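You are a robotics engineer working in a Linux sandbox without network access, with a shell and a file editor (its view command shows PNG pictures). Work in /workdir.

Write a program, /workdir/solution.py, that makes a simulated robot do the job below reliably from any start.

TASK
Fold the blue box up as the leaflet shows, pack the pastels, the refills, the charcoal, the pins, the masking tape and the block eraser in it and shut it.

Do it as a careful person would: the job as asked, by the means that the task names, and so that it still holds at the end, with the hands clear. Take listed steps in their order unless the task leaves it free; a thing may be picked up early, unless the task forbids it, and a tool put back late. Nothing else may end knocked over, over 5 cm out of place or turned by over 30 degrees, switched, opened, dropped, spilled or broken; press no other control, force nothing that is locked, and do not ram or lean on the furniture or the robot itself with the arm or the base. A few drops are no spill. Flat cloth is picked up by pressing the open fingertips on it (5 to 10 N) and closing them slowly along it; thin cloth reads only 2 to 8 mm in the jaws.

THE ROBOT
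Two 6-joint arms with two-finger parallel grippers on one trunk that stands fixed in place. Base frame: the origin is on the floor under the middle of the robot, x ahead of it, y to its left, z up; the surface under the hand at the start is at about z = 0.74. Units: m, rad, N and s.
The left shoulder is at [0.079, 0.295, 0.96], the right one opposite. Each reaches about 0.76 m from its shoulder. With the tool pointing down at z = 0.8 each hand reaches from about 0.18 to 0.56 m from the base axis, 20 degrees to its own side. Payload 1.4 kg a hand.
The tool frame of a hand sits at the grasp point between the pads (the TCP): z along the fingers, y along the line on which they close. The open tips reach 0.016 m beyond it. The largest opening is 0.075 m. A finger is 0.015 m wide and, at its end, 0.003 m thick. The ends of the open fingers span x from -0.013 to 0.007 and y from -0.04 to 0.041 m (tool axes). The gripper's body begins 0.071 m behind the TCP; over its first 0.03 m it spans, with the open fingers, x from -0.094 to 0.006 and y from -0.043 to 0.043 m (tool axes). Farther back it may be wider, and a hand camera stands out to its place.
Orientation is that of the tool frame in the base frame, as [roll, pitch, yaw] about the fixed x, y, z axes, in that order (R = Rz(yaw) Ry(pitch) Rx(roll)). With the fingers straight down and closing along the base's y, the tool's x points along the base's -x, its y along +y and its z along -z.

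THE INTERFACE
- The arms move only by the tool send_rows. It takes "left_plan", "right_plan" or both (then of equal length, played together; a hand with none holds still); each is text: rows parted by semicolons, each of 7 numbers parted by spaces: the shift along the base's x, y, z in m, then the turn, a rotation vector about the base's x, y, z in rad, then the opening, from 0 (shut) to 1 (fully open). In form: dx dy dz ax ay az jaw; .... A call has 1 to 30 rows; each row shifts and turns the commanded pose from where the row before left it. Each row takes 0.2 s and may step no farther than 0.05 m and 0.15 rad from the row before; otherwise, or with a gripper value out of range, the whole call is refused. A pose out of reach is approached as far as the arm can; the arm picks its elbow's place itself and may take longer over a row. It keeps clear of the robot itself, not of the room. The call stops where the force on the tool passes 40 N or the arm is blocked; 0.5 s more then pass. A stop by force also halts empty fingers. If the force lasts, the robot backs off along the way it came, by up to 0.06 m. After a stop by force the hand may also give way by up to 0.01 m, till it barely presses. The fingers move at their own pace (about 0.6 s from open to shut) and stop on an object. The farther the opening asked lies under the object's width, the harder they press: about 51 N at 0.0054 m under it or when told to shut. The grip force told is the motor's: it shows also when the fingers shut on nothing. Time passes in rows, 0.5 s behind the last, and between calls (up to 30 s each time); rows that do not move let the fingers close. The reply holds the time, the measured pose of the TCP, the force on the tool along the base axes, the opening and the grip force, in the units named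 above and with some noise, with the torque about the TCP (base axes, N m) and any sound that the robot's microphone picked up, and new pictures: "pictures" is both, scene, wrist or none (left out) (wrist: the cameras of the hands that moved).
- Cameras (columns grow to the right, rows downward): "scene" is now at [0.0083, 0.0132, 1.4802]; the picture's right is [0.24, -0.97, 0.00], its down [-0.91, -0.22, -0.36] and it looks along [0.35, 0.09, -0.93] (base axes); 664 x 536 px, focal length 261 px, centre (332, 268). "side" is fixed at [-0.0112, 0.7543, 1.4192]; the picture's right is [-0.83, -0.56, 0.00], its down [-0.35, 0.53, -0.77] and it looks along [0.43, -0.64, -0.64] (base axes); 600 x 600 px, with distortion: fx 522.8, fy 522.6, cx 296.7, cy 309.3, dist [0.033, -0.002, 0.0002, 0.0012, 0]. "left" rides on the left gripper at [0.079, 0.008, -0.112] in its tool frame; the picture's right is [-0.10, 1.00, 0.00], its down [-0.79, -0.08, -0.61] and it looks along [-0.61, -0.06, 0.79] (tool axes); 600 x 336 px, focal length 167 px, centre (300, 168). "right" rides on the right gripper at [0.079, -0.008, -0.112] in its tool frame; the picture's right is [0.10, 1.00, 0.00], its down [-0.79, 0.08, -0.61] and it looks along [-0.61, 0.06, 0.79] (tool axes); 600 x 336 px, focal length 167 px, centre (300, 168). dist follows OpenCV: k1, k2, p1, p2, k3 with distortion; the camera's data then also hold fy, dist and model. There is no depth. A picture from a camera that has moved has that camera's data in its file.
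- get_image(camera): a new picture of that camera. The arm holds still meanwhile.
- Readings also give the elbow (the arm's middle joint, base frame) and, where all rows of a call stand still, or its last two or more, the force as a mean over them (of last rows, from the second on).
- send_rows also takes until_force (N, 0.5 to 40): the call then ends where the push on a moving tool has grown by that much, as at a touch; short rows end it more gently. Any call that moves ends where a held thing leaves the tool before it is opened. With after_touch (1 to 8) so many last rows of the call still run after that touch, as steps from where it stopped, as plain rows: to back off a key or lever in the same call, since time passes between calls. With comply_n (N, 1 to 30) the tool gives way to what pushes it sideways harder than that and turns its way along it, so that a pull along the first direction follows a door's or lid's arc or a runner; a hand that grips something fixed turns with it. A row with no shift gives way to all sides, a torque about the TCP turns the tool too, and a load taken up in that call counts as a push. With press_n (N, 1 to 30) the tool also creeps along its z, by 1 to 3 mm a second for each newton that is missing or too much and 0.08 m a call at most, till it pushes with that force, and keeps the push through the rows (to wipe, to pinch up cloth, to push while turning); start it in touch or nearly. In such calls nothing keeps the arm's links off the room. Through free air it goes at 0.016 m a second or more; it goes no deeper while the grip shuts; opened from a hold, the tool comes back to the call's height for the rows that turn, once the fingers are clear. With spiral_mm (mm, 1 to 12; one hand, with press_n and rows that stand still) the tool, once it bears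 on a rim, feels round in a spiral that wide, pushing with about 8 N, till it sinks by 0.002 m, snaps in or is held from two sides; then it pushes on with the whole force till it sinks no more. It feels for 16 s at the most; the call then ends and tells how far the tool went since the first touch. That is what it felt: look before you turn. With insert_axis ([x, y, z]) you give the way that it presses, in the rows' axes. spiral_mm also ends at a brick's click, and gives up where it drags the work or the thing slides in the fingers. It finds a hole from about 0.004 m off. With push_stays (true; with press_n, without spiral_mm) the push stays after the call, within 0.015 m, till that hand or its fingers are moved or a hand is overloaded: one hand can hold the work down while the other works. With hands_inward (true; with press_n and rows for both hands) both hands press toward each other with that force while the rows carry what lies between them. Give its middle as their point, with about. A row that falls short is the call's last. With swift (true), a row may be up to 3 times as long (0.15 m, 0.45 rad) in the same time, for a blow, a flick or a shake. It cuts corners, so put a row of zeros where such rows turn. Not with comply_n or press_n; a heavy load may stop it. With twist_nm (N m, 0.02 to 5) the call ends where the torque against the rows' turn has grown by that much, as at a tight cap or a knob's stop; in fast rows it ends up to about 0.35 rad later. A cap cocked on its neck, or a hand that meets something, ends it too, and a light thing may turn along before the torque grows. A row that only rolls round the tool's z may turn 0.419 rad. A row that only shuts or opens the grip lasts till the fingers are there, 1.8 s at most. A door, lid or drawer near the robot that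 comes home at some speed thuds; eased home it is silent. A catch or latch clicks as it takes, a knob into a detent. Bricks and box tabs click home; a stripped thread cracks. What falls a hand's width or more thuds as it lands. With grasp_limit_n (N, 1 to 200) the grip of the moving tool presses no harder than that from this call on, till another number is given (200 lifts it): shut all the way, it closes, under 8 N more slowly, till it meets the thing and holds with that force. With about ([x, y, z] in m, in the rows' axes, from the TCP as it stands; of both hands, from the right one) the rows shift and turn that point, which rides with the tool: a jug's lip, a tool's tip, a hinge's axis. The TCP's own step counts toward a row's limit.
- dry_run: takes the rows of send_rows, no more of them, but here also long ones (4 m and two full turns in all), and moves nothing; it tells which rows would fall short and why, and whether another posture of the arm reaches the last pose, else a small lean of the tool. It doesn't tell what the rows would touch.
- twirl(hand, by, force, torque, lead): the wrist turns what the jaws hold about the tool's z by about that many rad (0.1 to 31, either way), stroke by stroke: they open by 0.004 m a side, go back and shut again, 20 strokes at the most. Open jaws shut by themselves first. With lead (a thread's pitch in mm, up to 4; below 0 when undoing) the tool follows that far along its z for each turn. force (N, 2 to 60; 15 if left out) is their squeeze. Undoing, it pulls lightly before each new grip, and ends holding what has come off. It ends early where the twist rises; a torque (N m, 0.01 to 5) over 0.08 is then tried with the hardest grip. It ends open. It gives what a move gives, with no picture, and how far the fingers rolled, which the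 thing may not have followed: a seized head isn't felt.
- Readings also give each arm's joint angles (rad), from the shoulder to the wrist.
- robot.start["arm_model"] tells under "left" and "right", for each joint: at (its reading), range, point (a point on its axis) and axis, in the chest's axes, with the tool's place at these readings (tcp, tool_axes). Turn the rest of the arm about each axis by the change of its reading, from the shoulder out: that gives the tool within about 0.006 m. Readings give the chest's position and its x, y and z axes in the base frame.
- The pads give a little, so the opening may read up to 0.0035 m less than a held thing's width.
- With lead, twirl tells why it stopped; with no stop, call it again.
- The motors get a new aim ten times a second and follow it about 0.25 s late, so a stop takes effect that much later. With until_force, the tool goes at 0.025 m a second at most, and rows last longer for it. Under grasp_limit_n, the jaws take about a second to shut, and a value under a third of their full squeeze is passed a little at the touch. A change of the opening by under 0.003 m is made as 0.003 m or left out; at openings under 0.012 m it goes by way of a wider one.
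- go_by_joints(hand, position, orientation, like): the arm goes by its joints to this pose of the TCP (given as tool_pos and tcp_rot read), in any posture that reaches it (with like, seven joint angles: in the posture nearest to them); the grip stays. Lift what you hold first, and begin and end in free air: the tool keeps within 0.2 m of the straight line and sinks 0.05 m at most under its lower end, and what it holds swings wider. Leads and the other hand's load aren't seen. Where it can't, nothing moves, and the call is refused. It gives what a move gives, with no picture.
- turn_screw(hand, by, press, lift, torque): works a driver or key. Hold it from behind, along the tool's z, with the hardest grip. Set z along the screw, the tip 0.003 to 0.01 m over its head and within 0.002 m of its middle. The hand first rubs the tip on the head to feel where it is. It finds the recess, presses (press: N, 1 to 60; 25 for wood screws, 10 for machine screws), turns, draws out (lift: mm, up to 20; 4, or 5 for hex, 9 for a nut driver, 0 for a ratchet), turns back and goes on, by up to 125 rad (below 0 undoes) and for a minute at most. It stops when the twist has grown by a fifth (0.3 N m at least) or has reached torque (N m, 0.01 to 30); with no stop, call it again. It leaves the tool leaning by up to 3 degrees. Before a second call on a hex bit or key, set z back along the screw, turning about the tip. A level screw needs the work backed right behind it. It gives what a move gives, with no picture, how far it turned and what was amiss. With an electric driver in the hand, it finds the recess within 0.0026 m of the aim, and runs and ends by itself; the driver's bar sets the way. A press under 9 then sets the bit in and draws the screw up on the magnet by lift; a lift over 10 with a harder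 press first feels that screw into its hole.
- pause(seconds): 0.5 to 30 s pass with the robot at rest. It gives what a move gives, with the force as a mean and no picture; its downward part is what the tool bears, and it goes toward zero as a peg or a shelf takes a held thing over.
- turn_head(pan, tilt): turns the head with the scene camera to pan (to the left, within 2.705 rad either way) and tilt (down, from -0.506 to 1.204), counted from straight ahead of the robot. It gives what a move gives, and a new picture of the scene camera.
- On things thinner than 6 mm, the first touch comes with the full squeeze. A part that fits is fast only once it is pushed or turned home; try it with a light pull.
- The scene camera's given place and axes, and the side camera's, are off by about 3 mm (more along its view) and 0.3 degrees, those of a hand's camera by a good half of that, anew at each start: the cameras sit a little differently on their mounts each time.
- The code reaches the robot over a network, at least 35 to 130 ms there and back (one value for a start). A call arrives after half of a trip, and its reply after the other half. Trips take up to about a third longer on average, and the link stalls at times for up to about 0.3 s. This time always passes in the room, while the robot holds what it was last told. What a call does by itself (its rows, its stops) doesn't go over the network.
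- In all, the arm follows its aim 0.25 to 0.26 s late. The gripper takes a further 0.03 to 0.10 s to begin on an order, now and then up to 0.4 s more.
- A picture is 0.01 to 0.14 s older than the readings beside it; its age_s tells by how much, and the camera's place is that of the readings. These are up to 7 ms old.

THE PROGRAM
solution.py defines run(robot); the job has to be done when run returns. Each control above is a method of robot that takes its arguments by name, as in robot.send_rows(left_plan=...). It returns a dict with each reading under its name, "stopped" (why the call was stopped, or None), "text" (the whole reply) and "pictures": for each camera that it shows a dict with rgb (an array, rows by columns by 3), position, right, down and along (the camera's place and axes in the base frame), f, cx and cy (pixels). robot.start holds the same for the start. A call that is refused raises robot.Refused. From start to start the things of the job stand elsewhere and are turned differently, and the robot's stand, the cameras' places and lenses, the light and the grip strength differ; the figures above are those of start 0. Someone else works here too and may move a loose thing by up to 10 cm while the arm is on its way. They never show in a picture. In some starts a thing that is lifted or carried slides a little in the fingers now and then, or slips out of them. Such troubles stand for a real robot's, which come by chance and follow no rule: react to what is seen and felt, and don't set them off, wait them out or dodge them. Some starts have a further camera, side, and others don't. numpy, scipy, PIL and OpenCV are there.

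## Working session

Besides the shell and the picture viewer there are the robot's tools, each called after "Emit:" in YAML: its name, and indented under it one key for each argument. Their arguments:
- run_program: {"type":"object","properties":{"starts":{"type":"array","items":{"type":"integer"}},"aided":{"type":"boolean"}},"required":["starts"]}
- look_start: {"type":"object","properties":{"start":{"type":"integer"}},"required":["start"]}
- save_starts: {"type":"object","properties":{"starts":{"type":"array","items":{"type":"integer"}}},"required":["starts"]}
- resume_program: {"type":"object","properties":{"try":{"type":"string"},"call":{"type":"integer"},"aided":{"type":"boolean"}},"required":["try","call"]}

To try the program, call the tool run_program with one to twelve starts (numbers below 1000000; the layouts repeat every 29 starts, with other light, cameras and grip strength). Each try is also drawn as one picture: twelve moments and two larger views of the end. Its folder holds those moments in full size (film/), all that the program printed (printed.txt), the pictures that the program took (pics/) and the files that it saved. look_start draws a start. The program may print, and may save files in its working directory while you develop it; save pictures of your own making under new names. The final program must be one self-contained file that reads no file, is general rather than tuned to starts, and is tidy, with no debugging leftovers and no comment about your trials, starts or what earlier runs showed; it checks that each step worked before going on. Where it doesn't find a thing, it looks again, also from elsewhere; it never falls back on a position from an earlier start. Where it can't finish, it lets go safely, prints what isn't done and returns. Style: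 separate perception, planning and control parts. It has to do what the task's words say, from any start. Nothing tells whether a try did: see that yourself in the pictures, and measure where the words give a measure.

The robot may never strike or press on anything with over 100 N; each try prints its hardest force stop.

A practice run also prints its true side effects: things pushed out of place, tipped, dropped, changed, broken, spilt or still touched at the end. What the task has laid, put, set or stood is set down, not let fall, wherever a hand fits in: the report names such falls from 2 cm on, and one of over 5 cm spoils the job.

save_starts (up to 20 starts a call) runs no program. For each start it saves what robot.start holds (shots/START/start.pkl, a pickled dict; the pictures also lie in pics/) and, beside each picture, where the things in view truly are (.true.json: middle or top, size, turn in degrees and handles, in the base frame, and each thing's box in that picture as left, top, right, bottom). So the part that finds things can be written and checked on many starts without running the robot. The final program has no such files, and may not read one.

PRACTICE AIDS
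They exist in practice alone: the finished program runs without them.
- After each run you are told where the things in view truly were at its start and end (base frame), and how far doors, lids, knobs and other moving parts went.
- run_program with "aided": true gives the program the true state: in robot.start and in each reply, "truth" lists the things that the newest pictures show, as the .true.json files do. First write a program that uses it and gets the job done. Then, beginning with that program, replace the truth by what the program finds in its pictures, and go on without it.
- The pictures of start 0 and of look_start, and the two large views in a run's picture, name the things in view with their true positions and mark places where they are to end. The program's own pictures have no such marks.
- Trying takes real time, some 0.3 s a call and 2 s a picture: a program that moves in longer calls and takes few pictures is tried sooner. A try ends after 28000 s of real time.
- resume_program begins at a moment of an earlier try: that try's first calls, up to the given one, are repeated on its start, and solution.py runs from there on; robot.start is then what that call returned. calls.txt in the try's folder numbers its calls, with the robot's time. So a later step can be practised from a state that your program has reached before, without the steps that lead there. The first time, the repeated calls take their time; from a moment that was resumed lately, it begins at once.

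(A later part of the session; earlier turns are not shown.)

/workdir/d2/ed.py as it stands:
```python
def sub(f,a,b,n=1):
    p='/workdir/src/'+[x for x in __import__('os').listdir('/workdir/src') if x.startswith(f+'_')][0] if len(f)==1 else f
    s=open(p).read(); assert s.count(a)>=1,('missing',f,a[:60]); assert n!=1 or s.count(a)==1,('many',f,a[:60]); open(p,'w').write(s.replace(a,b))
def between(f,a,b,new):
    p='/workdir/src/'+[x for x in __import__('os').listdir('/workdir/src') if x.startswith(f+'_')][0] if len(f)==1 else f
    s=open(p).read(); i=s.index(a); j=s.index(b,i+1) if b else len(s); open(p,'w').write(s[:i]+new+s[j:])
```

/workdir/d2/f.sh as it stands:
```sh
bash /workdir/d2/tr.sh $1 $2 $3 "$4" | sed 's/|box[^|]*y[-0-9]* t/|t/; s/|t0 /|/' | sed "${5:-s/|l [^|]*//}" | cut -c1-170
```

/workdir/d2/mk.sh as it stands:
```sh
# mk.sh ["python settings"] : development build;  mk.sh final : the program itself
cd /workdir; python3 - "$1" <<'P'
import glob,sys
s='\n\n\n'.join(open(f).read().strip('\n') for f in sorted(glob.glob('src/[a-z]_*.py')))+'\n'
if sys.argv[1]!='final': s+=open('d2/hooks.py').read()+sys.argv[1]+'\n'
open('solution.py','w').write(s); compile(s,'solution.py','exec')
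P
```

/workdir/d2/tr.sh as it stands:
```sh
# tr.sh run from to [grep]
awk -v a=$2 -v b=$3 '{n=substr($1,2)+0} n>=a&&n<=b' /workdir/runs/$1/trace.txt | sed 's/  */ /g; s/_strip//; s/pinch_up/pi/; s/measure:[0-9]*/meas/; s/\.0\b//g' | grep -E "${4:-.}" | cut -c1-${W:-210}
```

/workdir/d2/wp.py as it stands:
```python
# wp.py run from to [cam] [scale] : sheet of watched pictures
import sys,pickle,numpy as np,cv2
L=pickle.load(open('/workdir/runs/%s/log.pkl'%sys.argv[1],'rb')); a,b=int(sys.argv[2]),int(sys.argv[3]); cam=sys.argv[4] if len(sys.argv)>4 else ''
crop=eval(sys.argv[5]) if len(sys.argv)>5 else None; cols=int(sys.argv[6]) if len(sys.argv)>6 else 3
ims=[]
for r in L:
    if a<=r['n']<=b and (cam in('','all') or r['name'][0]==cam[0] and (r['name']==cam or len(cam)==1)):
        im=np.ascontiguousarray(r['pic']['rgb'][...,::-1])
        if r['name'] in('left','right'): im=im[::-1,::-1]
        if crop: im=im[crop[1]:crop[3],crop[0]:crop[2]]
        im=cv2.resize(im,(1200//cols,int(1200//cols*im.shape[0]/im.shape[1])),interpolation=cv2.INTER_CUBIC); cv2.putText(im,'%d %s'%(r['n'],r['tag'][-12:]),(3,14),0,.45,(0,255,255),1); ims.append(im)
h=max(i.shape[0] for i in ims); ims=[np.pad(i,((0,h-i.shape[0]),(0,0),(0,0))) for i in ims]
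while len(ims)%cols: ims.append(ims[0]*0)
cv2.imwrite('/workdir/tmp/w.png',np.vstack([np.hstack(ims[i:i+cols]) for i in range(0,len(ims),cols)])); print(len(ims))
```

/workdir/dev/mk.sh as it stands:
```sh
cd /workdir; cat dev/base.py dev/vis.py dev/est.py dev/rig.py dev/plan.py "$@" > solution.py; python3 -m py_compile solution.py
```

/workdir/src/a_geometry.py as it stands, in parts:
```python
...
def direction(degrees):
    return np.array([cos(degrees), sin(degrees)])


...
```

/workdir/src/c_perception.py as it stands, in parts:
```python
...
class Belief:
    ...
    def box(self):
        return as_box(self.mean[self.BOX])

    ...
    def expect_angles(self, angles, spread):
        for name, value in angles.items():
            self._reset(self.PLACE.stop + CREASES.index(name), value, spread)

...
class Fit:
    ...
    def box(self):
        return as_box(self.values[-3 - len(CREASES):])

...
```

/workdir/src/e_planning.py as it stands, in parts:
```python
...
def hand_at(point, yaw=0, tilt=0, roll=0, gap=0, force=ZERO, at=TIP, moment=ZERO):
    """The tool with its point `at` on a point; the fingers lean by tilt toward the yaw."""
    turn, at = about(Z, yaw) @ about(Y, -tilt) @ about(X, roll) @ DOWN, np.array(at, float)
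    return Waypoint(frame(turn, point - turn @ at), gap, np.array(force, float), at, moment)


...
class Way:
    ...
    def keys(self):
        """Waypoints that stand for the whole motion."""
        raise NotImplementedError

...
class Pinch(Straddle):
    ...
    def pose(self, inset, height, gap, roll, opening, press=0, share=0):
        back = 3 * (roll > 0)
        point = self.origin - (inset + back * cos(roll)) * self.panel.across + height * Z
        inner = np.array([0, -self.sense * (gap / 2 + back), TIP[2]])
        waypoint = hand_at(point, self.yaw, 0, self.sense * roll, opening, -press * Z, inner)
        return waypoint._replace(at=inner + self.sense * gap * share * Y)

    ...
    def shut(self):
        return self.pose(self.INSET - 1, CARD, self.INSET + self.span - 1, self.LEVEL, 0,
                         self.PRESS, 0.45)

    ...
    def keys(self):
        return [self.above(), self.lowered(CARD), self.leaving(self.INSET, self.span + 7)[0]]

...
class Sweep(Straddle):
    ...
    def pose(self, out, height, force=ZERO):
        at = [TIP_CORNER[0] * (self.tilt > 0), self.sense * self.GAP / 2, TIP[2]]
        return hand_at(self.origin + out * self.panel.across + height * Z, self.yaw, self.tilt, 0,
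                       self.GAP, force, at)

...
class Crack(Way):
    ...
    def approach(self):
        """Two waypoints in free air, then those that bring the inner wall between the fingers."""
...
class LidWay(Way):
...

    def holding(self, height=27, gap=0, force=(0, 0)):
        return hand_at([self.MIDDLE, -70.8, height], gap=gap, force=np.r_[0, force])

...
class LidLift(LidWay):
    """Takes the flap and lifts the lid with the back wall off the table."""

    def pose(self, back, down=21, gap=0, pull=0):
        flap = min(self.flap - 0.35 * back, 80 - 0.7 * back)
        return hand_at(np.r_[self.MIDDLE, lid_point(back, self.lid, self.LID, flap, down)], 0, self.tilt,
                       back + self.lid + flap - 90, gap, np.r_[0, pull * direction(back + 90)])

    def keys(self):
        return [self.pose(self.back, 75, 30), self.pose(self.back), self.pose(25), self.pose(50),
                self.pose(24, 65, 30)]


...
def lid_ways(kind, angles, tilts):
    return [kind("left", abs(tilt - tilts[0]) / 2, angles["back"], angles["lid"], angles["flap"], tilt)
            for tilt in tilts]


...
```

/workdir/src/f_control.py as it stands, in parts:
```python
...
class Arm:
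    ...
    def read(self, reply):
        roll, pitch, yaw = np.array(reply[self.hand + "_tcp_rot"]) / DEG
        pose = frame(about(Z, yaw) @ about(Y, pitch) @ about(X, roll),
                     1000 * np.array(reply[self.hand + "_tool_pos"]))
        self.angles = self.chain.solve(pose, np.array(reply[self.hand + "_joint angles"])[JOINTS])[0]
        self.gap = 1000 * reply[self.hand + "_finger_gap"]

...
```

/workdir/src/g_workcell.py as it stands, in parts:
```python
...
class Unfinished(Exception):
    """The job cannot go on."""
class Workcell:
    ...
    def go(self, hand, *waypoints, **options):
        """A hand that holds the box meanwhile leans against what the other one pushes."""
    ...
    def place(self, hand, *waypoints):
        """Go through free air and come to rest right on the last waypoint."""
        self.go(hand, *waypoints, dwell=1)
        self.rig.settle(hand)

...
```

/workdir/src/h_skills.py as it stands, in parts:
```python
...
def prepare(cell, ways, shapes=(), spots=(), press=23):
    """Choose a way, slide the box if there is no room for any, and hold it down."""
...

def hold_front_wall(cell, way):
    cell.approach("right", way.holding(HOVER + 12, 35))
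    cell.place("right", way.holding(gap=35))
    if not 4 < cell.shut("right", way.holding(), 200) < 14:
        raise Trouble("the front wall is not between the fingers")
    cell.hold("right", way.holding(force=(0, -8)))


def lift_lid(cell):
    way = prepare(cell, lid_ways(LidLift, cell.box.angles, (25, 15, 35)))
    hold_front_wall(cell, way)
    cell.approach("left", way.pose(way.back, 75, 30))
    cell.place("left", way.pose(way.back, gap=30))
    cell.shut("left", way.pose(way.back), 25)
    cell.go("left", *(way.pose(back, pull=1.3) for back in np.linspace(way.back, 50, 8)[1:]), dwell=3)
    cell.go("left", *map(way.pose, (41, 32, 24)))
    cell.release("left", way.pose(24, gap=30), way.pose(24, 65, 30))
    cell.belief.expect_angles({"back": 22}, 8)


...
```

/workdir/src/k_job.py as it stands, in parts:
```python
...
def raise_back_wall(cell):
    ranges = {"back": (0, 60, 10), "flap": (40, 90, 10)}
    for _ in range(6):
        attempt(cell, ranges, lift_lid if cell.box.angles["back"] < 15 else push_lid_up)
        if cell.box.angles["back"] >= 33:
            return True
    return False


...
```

Emit:
run_program:
  starts: [14,15,25,12]
  aided: true

```text
start 14: the program ran to its end; ended at 1632 s after 702 calls; force stops 0; side effects: none; picture: runs/075_start14/film.png
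truly, at the start (base frame, m): blue box middle [0.481, 0.011, 0.741], turned 3.0 degrees; pastels middle [0.65, 0.409, 0.753], turned 94.0 degrees; blue box inside top [0.481, 0.013, 0.743], turned 3.0 degrees; refills middle [0.379, -0.25, 0.753], turned -91.0 degrees; charcoal middle [0.565, 0.409, 0.753], turned 84.0 degrees; pins middle [0.464, -0.258, 0.753], turned -101.0 degrees; masking tape middle [0.48, 0.41, 0.754], turned 93.0 degrees; block eraser middle [0.549, -0.266, 0.753], turned -92.0 degrees; blue box left front ear middle [0.367, -0.096, 0.741], turned to -0.0 degrees (shut 90.0, open 0.0); blue box left side middle [0.361, 0.004, 0.741], turned to 0.0 degrees (shut 90.0, open 0.0); blue box wall top middle [0.488, -0.114, 0.741], turned to -0.0 degrees (shut 90.0, open 0.0); blue box front wall middle [0.487, -0.087, 0.741], turned to -0.0 degrees (shut 90.0, open 0.0); blue box inner wall middle [0.49, -0.14, 0.741], turned to 0.0 degrees (shut 90.0, open 0.0); cork pad middle [0.464, -0.258, 0.742], turned -95.0 degrees; blue box left back ear middle [0.356, 0.101, 0.741], turned to 0.0 degrees (shut 90.0, open 0.0); blue box back wall middle [0.476, 0.108, 0.741], turned to -0.0 degrees (shut 90.0, open 0.0)
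truly, at the end (base frame, m): blue box middle [0.373, -0.067, 0.741], turned -3.0 degrees; pastels middle [0.65, 0.409, 0.753], turned 94.0 degrees; blue box inside top [0.373, -0.065, 0.743], turned -3.0 degrees; refills middle [0.379, -0.25, 0.753], turned -91.0 degrees; charcoal middle [0.565, 0.409, 0.753], turned 84.0 degrees; pins middle [0.464, -0.258, 0.753], turned -101.0 degrees; masking tape middle [0.48, 0.41, 0.754], turned 93.0 degrees; block eraser middle [0.549, -0.266, 0.753], turned -92.0 degrees; blue box lid flap middle [0.385, 0.177, 0.837], turned to 47.6 degrees (shut 90.0, open 0.0); cork pad middle [0.464, -0.258, 0.742], turned -95.0 degrees; blue box left lid wing middle [0.291, 0.111, 0.8], turned to 95.4 degrees (shut 90.0, open 0.0); blue box wall top middle [0.369, -0.138, 0.79], turned to 73.3 degrees (shut 90.0, open 0.0); blue box left front ear middle [0.301, -0.134, 0.766], turned to 89.6 degrees (shut 90.0, open 0.0); blue box front wall middle [0.369, -0.141, 0.765], turned to 89.7 degrees (shut 90.0, open 0.0); felt pad middle [0.565, 0.409, 0.742], turned 90.0 degrees; blue box inner wall middle [0.369, -0.134, 0.767], turned to 105.4 degrees (shut 90.0, open 0.0)
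truly, parts that move: blue box left front ear turns from 90 (shut) to 0 (open) degrees: -0 at the start, -24.6 to 145.4 on the way, 89.6 at the end; blue box left side turns from 90 (shut) to 0 (open) degrees: 0 at the start, 0 to 147 on the way, 88.7 at the end; blue box wall top turns from 90 (shut) to 0 (open) degrees: -0 at the start, -7.4 to 96.5 on the way, 73.3 at the end; blue box front wall turns from 90 (shut) to 0 (open) degrees: -0 at the start, -0.3 to 90.5 on the way, 89.7 at the end; blue box inner wall turns from 90 (shut) to 0 (open) degrees: 0 at the start, -0.1 to 114.7 on the way, 105.4 at the end; blue box left back ear turns from 90 (shut) to 0 (open) degrees: 0 at the start, -25 to 145.7 on the way, 83.3 at the end; blue box back wall turns from 90 (shut) to 0 (open) degrees: -0 at the start, -1.8 to 7.5 on the way, 7.5 at the end; blue box lid flap turns from 90 (shut) to 0 (open) degrees: 0 at the start, 0 to 142.3 on the way, 47.6 at the end
| 0@12 pi:10 pi:23 sw:82 sw:88 | 1@87 pi:1 pi:3 pi:6 pi:22 sw:82 sw:88 | 2@186 pi:6 pi:17 pi:25 | 3@228 tu:84 | 4@246 tu:78 | 5@264 tu:84 | 6@283 tu:79 | 7@304 cr:43,52,32 tu:95/90,57/80,86/99 | 8@355 pi:10 pi:26 sw:53 sw:84 sw:95 | 9@443 pi:8 pi:23 sw:55 sw:63 sw:71 sw:96 | 10@545 pi:19 sw:74 | 11@575 li:12/4,66/61 li:5,56 li:4,52 li:5,47/51 li:6,48/52 li:6,44/48 FAILED t=1632 cpu=70

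start 15: the program ran to its end; ended at 1468 s after 659 calls; force stops 0; side effects: none; picture: runs/075_start15/film.png
truly, at the start (base frame, m): blue box middle [0.461, -0.035, 0.741], turned 5.0 degrees; pastels middle [0.296, 0.383, 0.753], turned -89.0 degrees; blue box inside top [0.461, -0.033, 0.743], turned 5.0 degrees; refills middle [0.513, -0.319, 0.753], turned -76.0 degrees; charcoal middle [0.381, 0.378, 0.753], turned -99.0 degrees; pins middle [0.597, -0.304, 0.753], turned -86.0 degrees; masking tape middle [0.466, 0.373, 0.754], turned -90.0 degrees; block eraser middle [0.681, -0.289, 0.753], turned -77.0 degrees; blue box left lid wing middle [0.334, 0.147, 0.741], turned to 0.0 degrees (shut 90.0, open 0.0); blue box left back ear middle [0.333, 0.051, 0.741], turned to 0.0 degrees (shut 90.0, open 0.0); blue box lid middle [0.443, 0.155, 0.741], turned to 0.0 degrees (shut 90.0, open 0.0); blue box back wall middle [0.452, 0.063, 0.741], turned to -0.0 degrees (shut 90.0, open 0.0); blue box lid flap middle [0.435, 0.242, 0.741], turned to 0.0 degrees (shut 90.0, open 0.0); blue box left side middle [0.342, -0.046, 0.741], turned to 0.0 degrees (shut 90.0, open 0.0); handset back shell middle [0.553, -0.64, 0.75], turned -90.0 degrees; square button middle [0.58, -0.485, 0.748], turned -90.0 degrees
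truly, at the end (base frame, m): blue box middle [0.365, -0.095, 0.741], turned 7.0 degrees; pastels middle [0.296, 0.383, 0.753], turned -89.0 degrees; blue box inside top [0.365, -0.094, 0.743], turned 7.0 degrees; refills middle [0.513, -0.319, 0.753], turned -76.0 degrees; charcoal middle [0.381, 0.378, 0.753], turned -99.0 degrees; pins middle [0.597, -0.304, 0.753], turned -86.0 degrees; masking tape middle [0.466, 0.373, 0.754], turned -90.0 degrees; block eraser middle [0.681, -0.289, 0.753], turned -77.0 degrees; felt pad middle [0.381, 0.378, 0.742], turned -93.0 degrees; blue box lid flap middle [0.336, 0.144, 0.835], turned to 53.4 degrees (shut 90.0, open 0.0); blue box left front ear middle [0.306, -0.174, 0.766], turned to 89.6 degrees (shut 90.0, open 0.0); blue box wall top middle [0.374, -0.166, 0.789], turned to 80.5 degrees (shut 90.0, open 0.0); blue box front wall middle [0.374, -0.169, 0.765], turned to 89.5 degrees (shut 90.0, open 0.0); blue box inner wall middle [0.373, -0.162, 0.767], turned to 98.5 degrees (shut 90.0, open 0.0); rocker button middle [0.58, -0.43, 0.748], turned -90.0 degrees; square button middle [0.58, -0.485, 0.748], turned -90.0 degrees
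truly, parts that move: blue box left lid wing turns from 90 (shut) to 0 (open) degrees: 0 at the start, 0 to 160.8 on the way, 94.9 at the end; blue box left back ear turns from 90 (shut) to 0 (open) degrees: 0 at the start, -32.1 to 145.7 on the way, 83.2 at the end; blue box lid turns from 90 (shut) to 0 (open) degrees: 0 at the start, -0.2 to 60.1 on the way, 25.9 at the end; blue box back wall turns from 90 (shut) to 0 (open) degrees: -0 at the start, -2.7 to 4.9 on the way, 4.9 at the end; blue box lid flap turns from 90 (shut) to 0 (open) degrees: 0 at the start, 0 to 141 on the way, 53.4 at the end; blue box left side turns from 90 (shut) to 0 (open) degrees: 0 at the start, 0 to 149.5 on the way, 88.9 at the end; blue box left front ear turns from 90 (shut) to 0 (open) degrees: -0 at the start, -31.5 to 145.8 on the way, 89.6 at the end; blue box front wall turns from 90 (shut) to 0 (open) degrees: -0 at the start, -0.3 to 90.6 on the way, 89.5 at the end
| 0@12 [Trouble the arms have no room for it] pi:0 pi:9 pi:24 sw:82 sw:89 | 1@100 pi:10 pi:23 sw:80 sw:85 | 2@164 pi:14 pi:23 | 3@187 tu:84 | 4@208 tu:79 | 5@228 tu:84 | 6@248 tu:78 | 7@275 cr:43/35,8/63,75/27 tu:90,91/80,11/98 | 8@329 pi:13 sw:84 sw:95 | 9@391 pi:8 pi:24 sw:54 sw:61 sw:67 sw:94 | 10@488 pi:4 pi:7 pi:18 sw:71 | 11@540 li:11/2,61 li:4,56 li:8/4,92/56 li:7,90/53 li:4,43/51 li:4,51 FAILED t=1468 cpu=80

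start 25: the program ran to its end; ended at 1470 s after 684 calls; force stops 1, the hardest at 40 N; side effects: none; picture: runs/075_start25/film.png
truly, at the start (base frame, m): blue box middle [0.453, -0.115, 0.741], turned -3.0 degrees; pastels middle [0.511, 0.247, 0.753], turned -99.0 degrees; blue box inside top [0.453, -0.114, 0.743], turned -3.0 degrees; refills middle [0.317, -0.465, 0.753], turned -101.0 degrees; charcoal middle [0.594, 0.228, 0.753], turned -109.0 degrees; pins middle [0.4, -0.487, 0.753], turned -111.0 degrees; masking tape middle [0.677, 0.209, 0.754], turned -100.0 degrees; block eraser middle [0.482, -0.508, 0.753], turned -102.0 degrees; blue box left front ear middle [0.329, -0.21, 0.741], turned to -0.0 degrees (shut 90.0, open 0.0); blue box left side middle [0.333, -0.11, 0.741], turned to 0.0 degrees (shut 90.0, open 0.0); blue box wall top middle [0.448, -0.24, 0.741], turned to -0.0 degrees (shut 90.0, open 0.0); blue box inner wall middle [0.447, -0.266, 0.741], turned to 0.0 degrees (shut 90.0, open 0.0); blue box front wall middle [0.449, -0.213, 0.741], turned to -0.0 degrees (shut 90.0, open 0.0); blue box left back ear middle [0.338, -0.013, 0.741], turned to 0.0 degrees (shut 90.0, open 0.0); blue box lid flap middle [0.466, 0.163, 0.741], turned to 0.0 degrees (shut 90.0, open 0.0); blue box right front ear middle [0.569, -0.22, 0.741], turned to -0.0 degrees (shut 90.0, open 0.0)
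truly, at the end (base frame, m): blue box middle [0.373, -0.075, 0.741], turned 2.0 degrees; pastels middle [0.511, 0.247, 0.753], turned -99.0 degrees; blue box inside top [0.373, -0.073, 0.743], turned 2.0 degrees; refills middle [0.317, -0.465, 0.753], turned -101.0 degrees; charcoal middle [0.594, 0.228, 0.753], turned -109.0 degrees; pins middle [0.4, -0.487, 0.753], turned -111.0 degrees; masking tape middle [0.677, 0.209, 0.754], turned -100.0 degrees; block eraser middle [0.482, -0.508, 0.753], turned -102.0 degrees; cork pad middle [0.4, -0.487, 0.742], turned -105.0 degrees; blue box lid flap middle [0.364, 0.167, 0.837], turned to 48.2 degrees (shut 90.0, open 0.0); blue box left front ear middle [0.308, -0.148, 0.766], turned to 89.6 degrees (shut 90.0, open 0.0); blue box wall top middle [0.376, -0.146, 0.789], turned to 74.6 degrees (shut 90.0, open 0.0); blue box front wall middle [0.376, -0.149, 0.765], turned to 89.6 degrees (shut 90.0, open 0.0); blue box inner wall middle [0.376, -0.142, 0.767], turned to 104.2 degrees (shut 90.0, open 0.0); blue box left lid wing middle [0.273, 0.094, 0.799], turned to 84.8 degrees (shut 90.0, open 0.0); blue box lid middle [0.366, 0.105, 0.782], turned to 26.7 degrees (shut 90.0, open 0.0)
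truly, parts that move: blue box left front ear turns from 90 (shut) to 0 (open) degrees: -0 at the start, -27.3 to 146 on the way, 89.6 at the end; blue box left side turns from 90 (shut) to 0 (open) degrees: 0 at the start, 0 to 147.9 on the way, 88.9 at the end; blue box wall top turns from 90 (shut) to 0 (open) degrees: -0 at the start, -7.8 to 94.7 on the way, 74.6 at the end; blue box inner wall turns from 90 (shut) to 0 (open) degrees: 0 at the start, -2.5 to 115.4 on the way, 104.2 at the end; blue box front wall turns from 90 (shut) to 0 (open) degrees: -0 at the start, -0.3 to 91 on the way, 89.6 at the end; blue box left back ear turns from 90 (shut) to 0 (open) degrees: 0 at the start, -27.7 to 146.1 on the way, 83.3 at the end; blue box lid flap turns from 90 (shut) to 0 (open) degrees: 0 at the start, 0 to 138.4 on the way, 48.2 at the end; blue box right front ear turns from 90 (shut) to 0 (open) degrees: -0 at the start, -11 to 135.1 on the way, 89.6 at the end
| 0@12 [Trouble the arms have no room for it] pi:1 pi:19 sw:80 sw:88 | 1@87 pi:8 [Trouble stopped in row 7 (right hand): the force on the tool passed ] pi:9 pi:23 sw:81 sw:84 | 2@169 pi:15 pi:25 | 3@192 tu:84 | 4@213 tu:78 | 5@232 tu:84 | 6@250 tu:78 | 7@280 cr:49/45,50,24/28 tu:53,41/38,60/65 cr:43,49,26 tu:89,54/75,110/104 pr:89 | 8@396 pi:12 sw:85 | 9@438 pi:7 pi:5 pi:19 sw:80 sw:97 | 10@511 pi:4 pi:22 sw:71 | 11@551 li:11/1,62/58 li:3,55 li:3,53 li:4,81/51 li:4,96/50 li:6,47 FAILED t=1470 cpu=84

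start 12: the program ran to its end; ended at 1378 s after 630 calls; force stops 0; side effects: none; picture: runs/075_start12/film.png
truly, at the start (base frame, m): blue box middle [0.494, -0.007, 0.741], turned 9.0 degrees; pastels middle [0.398, 0.354, 0.753], turned -83.0 degrees; blue box inside top [0.493, -0.005, 0.743], turned 9.0 degrees; refills middle [0.422, -0.255, 0.753], turned -165.0 degrees; charcoal middle [0.483, 0.359, 0.753], turned -93.0 degrees; pins middle [0.439, -0.338, 0.753], turned -175.0 degrees; masking tape middle [0.568, 0.364, 0.754], turned -84.0 degrees; block eraser middle [0.456, -0.421, 0.753], turned -166.0 degrees; blue box left lid wing middle [0.354, 0.166, 0.741], turned to 0.0 degrees (shut 90.0, open 0.0); blue box left back ear middle [0.36, 0.07, 0.741], turned to 0.0 degrees (shut 90.0, open 0.0); blue box left front ear middle [0.391, -0.125, 0.741], turned to -0.0 degrees (shut 90.0, open 0.0); blue box left side middle [0.375, -0.026, 0.741], turned to 0.0 degrees (shut 90.0, open 0.0); blue box lid middle [0.463, 0.181, 0.741], turned to 0.0 degrees (shut 90.0, open 0.0); blue box lid flap middle [0.449, 0.268, 0.741], turned to 0.0 degrees (shut 90.0, open 0.0); blue box back wall middle [0.478, 0.089, 0.741], turned to -0.0 degrees (shut 90.0, open 0.0); blue box front wall middle [0.509, -0.104, 0.741], turned to -0.0 degrees (shut 90.0, open 0.0)
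truly, at the end (base frame, m): blue box middle [0.365, -0.047, 0.741], turned -4.0 degrees; pastels middle [0.399, 0.357, 0.753], turned -83.0 degrees; blue box inside top [0.365, -0.045, 0.743], turned -4.0 degrees; refills middle [0.424, -0.256, 0.753], turned -165.0 degrees; charcoal middle [0.484, 0.361, 0.753], turned -93.0 degrees; pins middle [0.44, -0.339, 0.753], turned -175.0 degrees; masking tape middle [0.569, 0.365, 0.754], turned -84.0 degrees; block eraser middle [0.456, -0.423, 0.753], turned -166.0 degrees; blue box lid flap middle [0.38, 0.197, 0.835], turned to 49.7 degrees (shut 90.0, open 0.0); cork pad middle [0.44, -0.339, 0.742], turned -169.0 degrees; felt pad middle [0.484, 0.361, 0.742], turned -87.0 degrees; blue box left lid wing middle [0.283, 0.133, 0.799], turned to 87.5 degrees (shut 90.0, open 0.0); blue box lid middle [0.376, 0.133, 0.782], turned to 21.8 degrees (shut 90.0, open 0.0); blue box wall top middle [0.36, -0.118, 0.79], turned to 72.3 degrees (shut 90.0, open 0.0); blue box left front ear middle [0.293, -0.114, 0.766], turned to 89.6 degrees (shut 90.0, open 0.0); blue box front wall middle [0.36, -0.121, 0.765], turned to 89.7 degrees (shut 90.0, open 0.0)
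truly, parts that move: blue box left lid wing turns from 90 (shut) to 0 (open) degrees: 0 at the start, -0.1 to 150.2 on the way, 87.5 at the end; blue box left back ear turns from 90 (shut) to 0 (open) degrees: 0 at the start, -28.2 to 146.2 on the way, 83.6 at the end; blue box left front ear turns from 90 (shut) to 0 (open) degrees: -0 at the start, -27.9 to 145.6 on the way, 89.6 at the end; blue box left side turns from 90 (shut) to 0 (open) degrees: 0 at the start, 0 to 148.5 on the way, 88.7 at the end; blue box lid turns from 90 (shut) to 0 (open) degrees: 0 at the start, -0.2 to 52.7 on the way, 21.8 at the end; blue box lid flap turns from 90 (shut) to 0 (open) degrees: 0 at the start, 0 to 144.3 on the way, 49.7 at the end; blue box back wall turns from 90 (shut) to 0 (open) degrees: -0 at the start, -2 to 7.7 on the way, 7.7 at the end; blue box front wall turns from 90 (shut) to 0 (open) degrees: -0 at the start, -0.3 to 90.5 on the way, 89.7 at the end
| 0@12 pi:9 [Lost the box is not where it was] pi:8 pi:18 sw:82 sw:89 | 1@99 pi:18 sw:81 sw:87 | 2@159 pi:13 pi:21 | 3@195 tu:84 | 4@217 tu:80 | 5@237 tu:84 | 6@256 tu:80 | 7@276 cr:46/40,8/51,63/26 tu:100/90,80,6/99 | 8@336 pi:16 sw:88 | 9@380 pi:11 pi:24 sw:55 sw:68 sw:93 | 10@463 pi:10 pi:26 sw:74 | 11@506 li:13/4,62 li:6,51/57 li:6,53 li:6,89/53 li:8,53 li:8,45/50 FAILED t=1378 cpu=60
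```

```bash
cd /workdir; grep -n "def raise_back" -A48 runs/060*/solution.py | cut -c1-200 | head -80; bash d2/f.sh 075_start12 506 535
```

```text
643:def raise_back(g,h='left',u=-10,tilt=25):
644-    f0=g.box.ang['flap']
645-    def K(b,r=21,gap=0,F=0): f=min(f0,f0-b*0.35,80-b*0.7); return pt(g,[u,*rear(b,0,138,f,r)],0,tilt,b+f-90,gap/75,[0,*F*dirn(b+90)])
646-    def U(b,off=0,F=0): a=max(b,48); return pt(g,[u,*rear(b,0,138,out=1.4)-22*dirn(a)+off*dirn(a-90)],0,tilt,-58,0,[0,*F*dirn(b+90)],[0,-0.003,0.0165])
647-    up=[K(b,F=1.3) for b in np.linspace(0,50,8)[1:]]; P=[K(0,75,30),K(0,21,30)]; out=[K(24,21,30),K(24,65,30)]
648-    arrange(g,lambda h:P+up[::2]+out+[U(20,15),U(92)],[{**g.box.ang,'back':92,'lid':10}],[(u,v) for v in(0,20) for u in(0,-40,40)],20,[h])
649-    transit(g,h,P[0]); g.go(**{h:P[1]},hold=1); g.settle(h,n=1); g.arm[h].jaw=0; g.go(**{h:K(0)},hold=4,grasp_limit_n=25); dbg(g,'grip',[h],[h])
650-    g.go(**{h:up},hold=3); dbg(g,'up',[h],[h,'scene']); g.go(**{h:[K(b) for b in(41,32,24)]})
651-    g.arm[h].jaw=0.4; g.go(**{h:[out[0]]*3+out[1:]+[U(22,30).but((0,25,45)),U(22,30)]},grasp_limit_n=200); dbg(g,'end',[h],[h,'scene'])
652-    g.go(**{h:[U(b,0,1.3) for b in np.linspace(22,94,10)]},hold=15); dbg(g,'up2',[h],[h,'scene']); g.go(**{h:[U(b) for b in(80,65,50)]+[U(48,25),U(48,25).but((0,30,30))]}); dbg(g,'end',[],[h,'scen
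653-def shut(g,u=-5,tilt=0):
654-    b0,l0,f0=[g.box.ang[n] for n in('back','lid','flap')]
655-    def L(b,l,F=0,a=0,off=12,F2=0,out=0):
656-        p=rear(b,l,np.interp(l,[30,60],[48,56]),out=1.4+out); e=np.array([75.5+off,32])-p; rho=min(66,-np.arctan2(e[1],e[0])/D) if b==90 else 66; gap=min(75,np.hypot(*e) if b==90 else (p[1]-36)/0.
657-        if b==90 and gap==75: rho=min(66,np.arccos(e[0]/75)/D)
658-        w=pt(g,[u,*p],0,tilt,-rho,gap/75,[0,*F*dirn(90+b+l+a)],[0,-(gap/2+np.interp(b+l+rho,[170,185],[3,0]))/1e3,0.0165]); w.F=w.F+g.box.B[:3,1]*-F2; return w
659-    R=lambda p,F=(0,0),rho=52:pt(g,[u,*p],0,tilt,rho,0,[0,*F],[-0.0015,0,0.0165])
660-    G=lambda z,gap,F=(0,0):pt(g,[u,-70.8,z],0,tilt,0,gap/75,(0,*F)); K=lambda rho,F=2,off=0:pt(g,[u,-75.5-off,30+rho/7],0,tilt,rho,0.4,(0,F,0),[-0.0015,-0.015,0.0165])
661-    flap=lambda l,f,F,r=26,out=2:R(rear(90,l,138,f,r,out),F*dirn(180+l+f))
662-    release(g); transit(g,'right',G(85,35)); g.go(right=G(27,35),hold=1); g.settle('right',n=1); g.arm['right'].jaw=0; g.go(right=G(27,0),hold=4,grasp_limit_n=200); g.go(right=G(27,0,(0,-8)))
663-    transit(g,'left',L(b0,l0,out=15).but((0,60,40))); g.go(left=L(b0,l0,out=12),hold=1); g.settle('left',n=1)
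664-    bs=np.linspace(b0,90,6); g.go(left=[L(b,l0,(b-b0)/20) for b in bs]+[L(90,l,F) for l,F in((12,4),(22,6),(30,6.5))],right=[G(27,0,(F,-8)) for F in(0,0,0,1,1,2,3,4,4)],step=0.015); dbg(g,'lean',H
665-    g.go(right=[G(27,0,(4,0)),K(10,4),K(25,4),K(40,4),K(55,4)],left=[L(90,l,6.5) for l in(30,30,33,36,38)],hold=1); dbg(g,'backstop',HANDS,['right','scene'])
666-    g.go(left=[L(90,l,F,a,o) for l,F,a,o in((45,6.5,3,10),(52,6,6,7),(60,5,8,6),(68,4.5,10,5))],right=[K(55,F) for F in(3,2,1.5,1)],step=0.01,hold=1); dbg(g,'wings',HANDS,['right','scene'])
667-    U=lambda p,F=(0,0):R(p,F,66); flap=lambda l,f,F,r=24,out=2:U(rear(90,l,138,f,r,out),F*dirn(180+l+f))
668-    g.go(right=[K(55,0,6),K(55,0,45),U((-125,86))],hold=1); g.settle('right',n=1); dbg(g,'ajar',HANDS,['right','scene']); g.mark('ajar')
669-    if not MOCK: b=g.truth['blue box']; g.box.B=boxT(*b['centre'][:2],b['yaw']*D); l=tru(g,'lid')
670-    else: l=66
671-    g.go(left=L(90,68,4.5,10,1),right=flap(68,f0,0,out=15),hold=1); g.settle(*HANDS,n=1); dbg(g,'ready',HANDS,['right','scene'])
672-    g.go(left=[L(90,68,F,10,1,x) for F,x in((4,0),(3,1),(3,3),(3.5,5))],right=[flap(68,f,F,r) for f,F,r in zip(np.linspace(f0,110,4),(0,1.5,3.5,5.5),(28,26,24,22))],step=0.008,hold=1); dbg(g,'flap
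673-    g.go(left=[L(90,l,5,10,1,5) for l in(72,77)],right=[flap(72,108,5.5,21),flap(77,106,6,18)],step=0.008,hold=1); dbg(g,'enter',HANDS,['right','scene'])
674-    g.go(left=[L(90,81,5,5,1,4),L(90,84,5,0,1,0),L(90,90,9,0,1)],right=[flap(81,100,5,12),U((-85,62)),U((-95,70))],step=0.01,hold=1); dbg(g,'down',HANDS,['right','scene'])
675-    g.go(left=L(90,90).but((0,15,30),jaw=1),right=U((-110,90))); dbg(g,'free',[],['right','scene'])
676-MOCK=globals().get('MOCK',False)
677-def run(robot):
678-    if MOCK: g=begin(robot); g.box.B=boxT(0.375,g.box.B[1,3],0); g.box.ang.update(near=89,far=89,near_fear=90,far_fear=90,near_bear=84,far_bear=84,front=90,top=81,inner=98,near_wing=97,far_wing=78
679-    else: g=resume(robot,'/workdir/runs/051_start5/state_back.pkl'); g.box.B=boxT(0.376,-0.107,-3*D)
680-    try:
681-        g.box.ang.update(back=39,lid=0,flap=57); shut(g); release(g); g.mark('shut')
682-    except Stop as e: print('Stop',str(e)[:80])
683-    finally: g.save()
#506 see meas l 224/247 box 374,-45,-9 (err -5.3,2.1,0.2) fla=74/74 s1.00
#506 => @487 sweep_over ('flap', 136, 0) box 374,-45,-9 (err -5.3,2.1,0.2) fla=74/74
#506 STEP 11 raise the back wall
#506 LidLift room 20 hand=left tilt=25 
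#509 see hold_front_wall:2228 r 181/193 box 375,-46,-8 (err -4.5,1.3,0.5) 
#515 see lift_lid:2238 l 244/279 box 372,-45,-9 (err -6.4,2.2,0.2) 
#526 see meas l 270/278 box 372,-46,-8 (err -4.7,1,-0.2) bac=12/4 !lid=0/11 fla=70/61 s0.97 s0.00
#529 see meas l+r 423/456 box 374,-45,-8 (err -3.4,1.5,-0.3) bac=13/4 !lid=1/11 fla=62/61 s0.93 s1.00
#529 => @506 lift_lid () box 374,-45,-8 (err -3.4,1.5,-0.3) bac=13/4 !lid=1/11 fla=62/61
#529 LidLift room 20 hand=left tilt=25 
#531 see hold_front_wall:2228 r 220/227 box 373,-44,-8 (err -4.4,3,0.2) 
```

```bash
cd /workdir; cat > tmp/x1.py <<'P'
AID=True; UNTIL=11; RESUME=('075_start12',506); WATCH=('lift_lid','hold_front_wall'); CAMS=('side','scene')
def lift_lid(cell):
    way = prepare(cell, lid_ways(LidLift, cell.box.angles, (25, 15, 35)))
    hold_front_wall(cell, way)
    cell.approach("left", way.pose(way.back, 75, 30))
    cell.place("left", way.pose(way.back, gap=30))
    cell.shut("left", way.pose(way.back), 25)
    for back in np.linspace(way.back, 50, 6)[1:]: cell.go("left", way.pose(back, pull=1.3), dwell=1)
    raise Unfinished('x')
CAMS=('scene',)
P
bash d2/mk.sh "$(cat tmp/x1.py)" && echo ok; ls runs/075_start12/pics | head -8
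```

```text
ok
000_left.json
000_left.png
000_right.json
000_right.png
000_scene.json
000_scene.png
000_side.json
000_side.png
```

Emit:
resume_program:
  try: "075_start12"
  call: 506
  aided: true

```text
start 12: the program ran to its end; ended at 1164 s after 33 calls; force stops 0; side effects: none; picture: runs/076_start12/film.png
truly, at the start (base frame, m): blue box middle [0.494, -0.007, 0.741], turned 9.0 degrees; pastels middle [0.398, 0.354, 0.753], turned -83.0 degrees; blue box inside top [0.493, -0.005, 0.743], turned 9.0 degrees; refills middle [0.422, -0.255, 0.753], turned -165.0 degrees; charcoal middle [0.483, 0.359, 0.753], turned -93.0 degrees; pins middle [0.439, -0.338, 0.753], turned -175.0 degrees; masking tape middle [0.568, 0.364, 0.754], turned -84.0 degrees; block eraser middle [0.456, -0.421, 0.753], turned -166.0 degrees; blue box left lid wing middle [0.354, 0.166, 0.741], turned to 0.0 degrees (shut 90.0, open 0.0); blue box left back ear middle [0.36, 0.07, 0.741], turned to 0.0 degrees (shut 90.0, open 0.0); blue box left front ear middle [0.391, -0.125, 0.741], turned to -0.0 degrees (shut 90.0, open 0.0); blue box left side middle [0.375, -0.026, 0.741], turned to 0.0 degrees (shut 90.0, open 0.0); blue box lid middle [0.463, 0.181, 0.741], turned to 0.0 degrees (shut 90.0, open 0.0); blue box lid flap middle [0.449, 0.268, 0.741], turned to 0.0 degrees (shut 90.0, open 0.0); blue box back wall middle [0.478, 0.089, 0.741], turned to -0.0 degrees (shut 90.0, open 0.0); blue box front wall middle [0.509, -0.104, 0.741], turned to -0.0 degrees (shut 90.0, open 0.0)
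truly, at the end (base frame, m): blue box middle [0.378, -0.047, 0.741], turned -9.0 degrees; pastels middle [0.399, 0.357, 0.753], turned -83.0 degrees; blue box inside top [0.379, -0.045, 0.743], turned -9.0 degrees; refills middle [0.424, -0.256, 0.753], turned -165.0 degrees; charcoal middle [0.484, 0.361, 0.753], turned -93.0 degrees; pins middle [0.44, -0.339, 0.753], turned -175.0 degrees; masking tape middle [0.569, 0.365, 0.754], turned -84.0 degrees; block eraser middle [0.456, -0.423, 0.753], turned -166.0 degrees; cork pad middle [0.44, -0.339, 0.742], turned -169.0 degrees; felt pad middle [0.484, 0.361, 0.742], turned -87.0 degrees; blue box lid flap middle [0.419, 0.212, 0.791], turned to 62.4 degrees (shut 90.0, open 0.0); blue box left lid wing middle [0.316, 0.154, 0.776], turned to 87.5 degrees (shut 90.0, open 0.0); blue box wall top middle [0.367, -0.117, 0.789], turned to 78.8 degrees (shut 90.0, open 0.0); blue box left front ear middle [0.3, -0.106, 0.766], turned to 89.6 degrees (shut 90.0, open 0.0); blue box front wall middle [0.367, -0.12, 0.765], turned to 89.5 degrees (shut 90.0, open 0.0); blue box lid middle [0.408, 0.14, 0.758], turned to 7.9 degrees (shut 90.0, open 0.0)
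truly, parts that move: blue box left lid wing turns from 90 (shut) to 0 (open) degrees: 0 at the start, -0.1 to 150.2 on the way, 87.5 at the end; blue box left back ear turns from 90 (shut) to 0 (open) degrees: 0 at the start, -28.2 to 146.2 on the way, 83.7 at the end; blue box left front ear turns from 90 (shut) to 0 (open) degrees: -0 at the start, -27.9 to 145.6 on the way, 89.6 at the end; blue box left side turns from 90 (shut) to 0 (open) degrees: 0 at the start, 0 to 148.5 on the way, 88.8 at the end; blue box lid turns from 90 (shut) to 0 (open) degrees: 0 at the start, -0.2 to 32.6 on the way, 7.9 at the end; blue box lid flap turns from 90 (shut) to 0 (open) degrees: 0 at the start, 0 to 144.3 on the way, 62.4 at the end; blue box back wall turns from 90 (shut) to 0 (open) degrees: -0 at the start, -2 to 1.6 on the way, -0 at the end; blue box front wall turns from 90 (shut) to 0 (open) degrees: -0 at the start, -0.3 to 90.5 on the way, 89.5 at the end
| 11@506 STOPPED Unfinished('x') t=1164 cpu=1
```

```bash
cd /workdir; bash d2/tr.sh 076_start12 506 540 | cut -c1-220; python3 d2/wp.py 076_start12 520 536 scene "(170,110,470,330)" 4
```

```text
#506 STEP 11 raise the back wall
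#506 LidLift room 20 hand=left tilt=25 
#509 see hold_front_wall:2228 r 185/190 box 374,-46,-9 (err -4.6,1.1,0.4) 
#511 hold_front_wall:2229 |r -4,-52,25.2 -4,-87,25.2 g34.7 F-5,-2,2 |box 379,-47,742 y-9 t0 fro=90 top=80 inn=100 nea=89 nfe=90 nbe=84 far=89 ffe=90
#513 hold_front_wall:2229 |r -3,-53,26.5 -4,-88,26.4 g34.7 F0,1,-2 |box 379,-47,742 y-9 t0 
#515 hold_front_wall:2230 |r -4,-66,27 -4,-74,27 g8.6 F-6,-4,3 |box 379,-46,742 y-9 t0 inn=101
#517 hold_front_wall:2232 |r -3,-66,26.2 -3,-75,26.2 g8.6 F3,2,10 |box 379,-46,742 y-9 t0 
#519 see lift_lid:2507 l 236/275 box 372,-44,-9 (err -7.1,2,0.3) 
#521 lift_lid:2508 |l -1,278,17.6 -5,249,25 g30 F0,1,4 |r -0,-68,26.2 -0,-77,26.2 g8.6 F2,1,10 |box 379,-46,742 y-9 t0 fla=74 nw=88
#523 lift_lid:2508 |l -3,280,17.1 -6,251,24.4 g30 F5,-1,-4 |box 379,-46,742 y-9 t0 
#525 lift_lid:2509 |l -5,265,22.6 -5,262,23.3 g2.7 F-1,-1,0 |r -1,-68,26.2 -1,-77,26.2 g9 F0,2,9 |box 379,-46,742 y-9 t0 fla=74
#527 lift_lid:2510 |l -4,259,54.5 -4,256,54.9 g2.7 F0,1,-4 |r -1,-68,25.9 -1,-77,25.9 g9 F-4,-2,10 |box 379,-46,742 y-9 t0 lid=5 fla=70
#529 lift_lid:2510 |l -3,249,88.5 -3,246,88.7 g2.3 F2,0,-5 |r -1,-68,26.1 -1,-77,26.1 g9 F-2,0,10 |box 379,-47,743 y-9 t1 lid=9 fla=64
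#531 lift_lid:2510 |l -3,235,117.4 -3,232,117.5 g2.3 F1,0,-5 |r -1,-67,26 -1,-76,26 g9 F4,1,10 |box 379,-47,744 y-9 t2 fro=90 lid=12 fla=57
#533 lift_lid:2510 |l -3,215,143.7 -3,212,143.6 g2.3 F-1,2,-4 |r -1,-68,26 -1,-77,26 g9 F3,-0,10 |box 379,-47,745 y-9 t3 lid=20 fla=48
#535 lift_lid:2510 |l -5,189,164.8 -5,187,164.7 g2.3 F-4,5,-4 |r -2,-68,26 -2,-77,26 g9 F0,-2,9 |box 378,-47,745 y-9 t3 lid=33 fla=37
8
```

View /workdir/tmp/w.png

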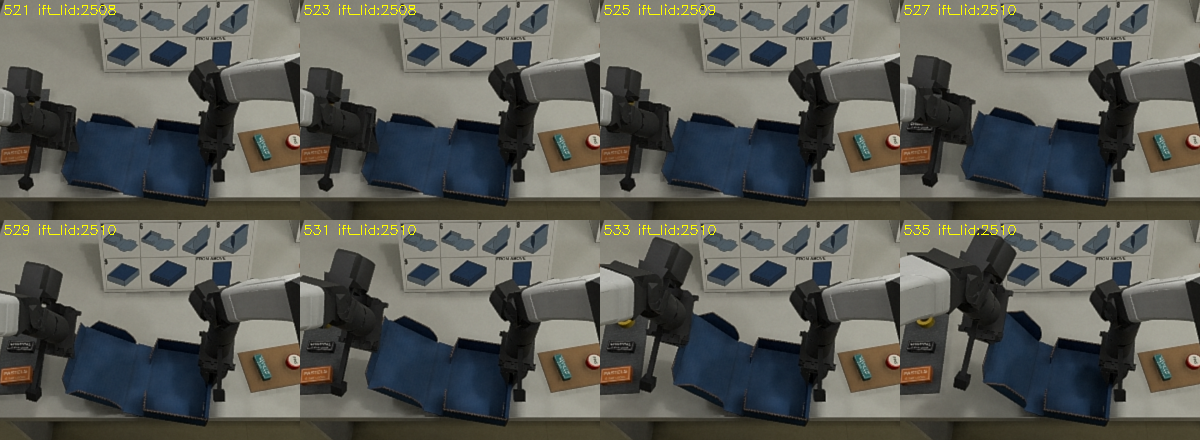

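```bash
cd /workdir; export OMP_NUM_THREADS=1 OPENBLAS_NUM_THREADS=1; cat > tmp/e.py <<'P'
exec(open('/workdir/d2/ed.py').read())
sub('e','''    def holding(self, height=27, gap=0, force=(0, 0)):
        return hand_at([self.MIDDLE, -70.8, height], gap=gap, force=np.r_[0, force])''','''    def holding(self, height=27, gap=0, force=(0, 0), moment=0):
        """The moment presses the back of the floor on the table."""
        return hand_at([self.MIDDLE, -70.8, height], gap=gap, force=np.r_[0, force], moment=-moment * X)''')
sub('e','''    """Takes the flap and lifts the lid with the back wall off the table."""

    def pose(self, back, down=21, gap=0, pull=0):
        flap = min(self.flap - 0.35 * back, 80 - 0.7 * back)
''','''    """Takes the flap and lifts the lid with the back wall; tension keeps the two in line."""

    def pose(self, back, down=21, gap=0, lift=0, tension=0):
        flap = min(self.flap - 0.35 * back, 80 - 0.7 * back)
        force = lift * direction(back + 90) + tension * direction(back)
''')
sub('e','gap, np.r_[0, pull * direction(back + 90)])','gap, np.r_[0, force])')
sub('h','def hold_front_wall(cell, way):','def hold_front_wall(cell, way, moment=0):')
sub('h','way.holding(force=(0, -8)))','way.holding(force=(0, -8), moment=moment))')
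sub('h','''    hold_front_wall(cell, way)
    cell.approach("left", way.pose(way.back, 75, 30))''','''    hold_front_wall(cell, way, 500)
    cell.approach("left", way.pose(way.back, 75, 30))''')
sub('h','''    hold_front_wall(cell, way)
    cell.approach("left", way.keys()[0])''','''    hold_front_wall(cell, way, 300)
    cell.approach("left", way.keys()[0])''')
sub('h','way.pose(back, pull=1.3) for back','way.pose(back, lift=1.3, tension=4) for back')
sub('h','''cell.belief.expect_angles({"back": 22}, 8)''','''cell.belief.expect_angles({"back": 22, "flap": min(way.flap, 60)}, 8)''')
sub('k','ranges = {"back": (0, 60, 10), "flap": (40, 90, 10)}','ranges = {"back": (0, 60, 10), "lid": (0, 30, 15)}')
P
python3 tmp/e.py; grep -h touch runs/075_start14/trace.txt | awk '{printf "%s %s %s>%s F%s; ", substr($3,1,3),$4,$5,$7,$NF}'; echo; grep -h touch runs/075_start25/trace.txt | awk '{printf "%s %s %s>%s F%s; ", substr($3,1,3),$4,$5,$7,$NF}'; echo; grep touch runs/075_start14/trace.txt | tail -2; bash d2/f.sh 075_start14 443 545 'Sweep\|=>\|STOP\|TROU'; bash d2/f.sh 075_start15 391 490 'Sweep\|=>\|STOP\|TROU';  bash d2/f.sh 075_start15 12 40 'Pinch\|=>\|see'
```

```text
dra l -0.0>-0.0 F9; dra r 0.4>0.1 F9; pin l -1.2>-0.3 F8; pin l -0.4>-0.1 F10; pre l -1.0>-0.3 F12; pre l 0.1>0.0 F12; pin l 0.7>0.2 F9; pin l 0.7>0.2 F9; pin l -0.2>-0.1 F8; pin l 0.1>0.0 F7; pre r -1.2>-0.3 F26; pre l -1.9>-0.5 F9; pin r -0.1>-0.0 F16; pin r 0.3>0.1 F12; pin r 0.1>0.0 F14; pre l -1.4>-0.4 F12; pre l -0.5>-0.2 F10; pre l -0.6>-0.2 F9; pre r 0.7>0.2 F10; pre l -0.2>-0.0 F8; pre l -1.5>-0.4 F19; pin l -1.4>-0.4 F27; pin l -0.4>-0.1 F16; pre r 0.1>0.0 F9; pre r 0.6>0.2 F10; pre r 0.7>0.2 F7; pin l 1.0>0.3 F9; pin l -0.7>-0.2 F8; pre r 0.6>0.2 F8; pre r 0.3>0.1 F10; pre r 0.3>0.1 F8; pre r 0.2>0.0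 F9; pin l -1.0>-0.3 F13; pre r -0.5>-0.1 F9; 
dra l 0.3>0.1 F12; dra r -0.2>-0.0 F11; dra l -0.1>-0.0 F13; dra r -0.2>-0.0 F19; pin r -0.9>-0.2 F18; pre l -0.2>-0.1 F9; pre l -0.6>-0.2 F5; pin r 1.0>0.2 F8; pin r -0.3>-0.1 F9; pin r -0.2>-0.1 F7; pre l -0.8>-0.2 F8; pre l 0.0>0.0 F7; pin r -0.2>-0.0 F13; pin r -0.6>-0.2 F14; pre l -0.4>-0.1 F10; pre l -0.5>-0.1 F10; pre l -1.0>-0.3 F14; pre r -0.8>-0.2 F18; pre l 0.1>0.0 F11; pre l -1.0>-0.3 F15; pre l 1.5>0.4 F7; pre l -0.6>-0.2 F8; pin l -0.7>-0.2 F21; pre r -0.3>-0.1 F9; pin l 0.8>0.2 F9; pin l -0.8>-0.2 F10; pin l -0.5>-0.1 F10; pre r -0.8>-0.2 F9; pre r -0.6>-0.2 F8; pin l -1.1>-0.3 F10; pin l -0.8>-0.2 F14; pre r 0.1>0.0 F12; 
#550   touch pinch_up:2122 l -1.0 -> -0.3 mount [-0.7  2.3 -1.1] F 13
#563   touch prepare:2109 r -0.5 -> -0.1 mount [ 3.   1.2 -0.8] F 9
```

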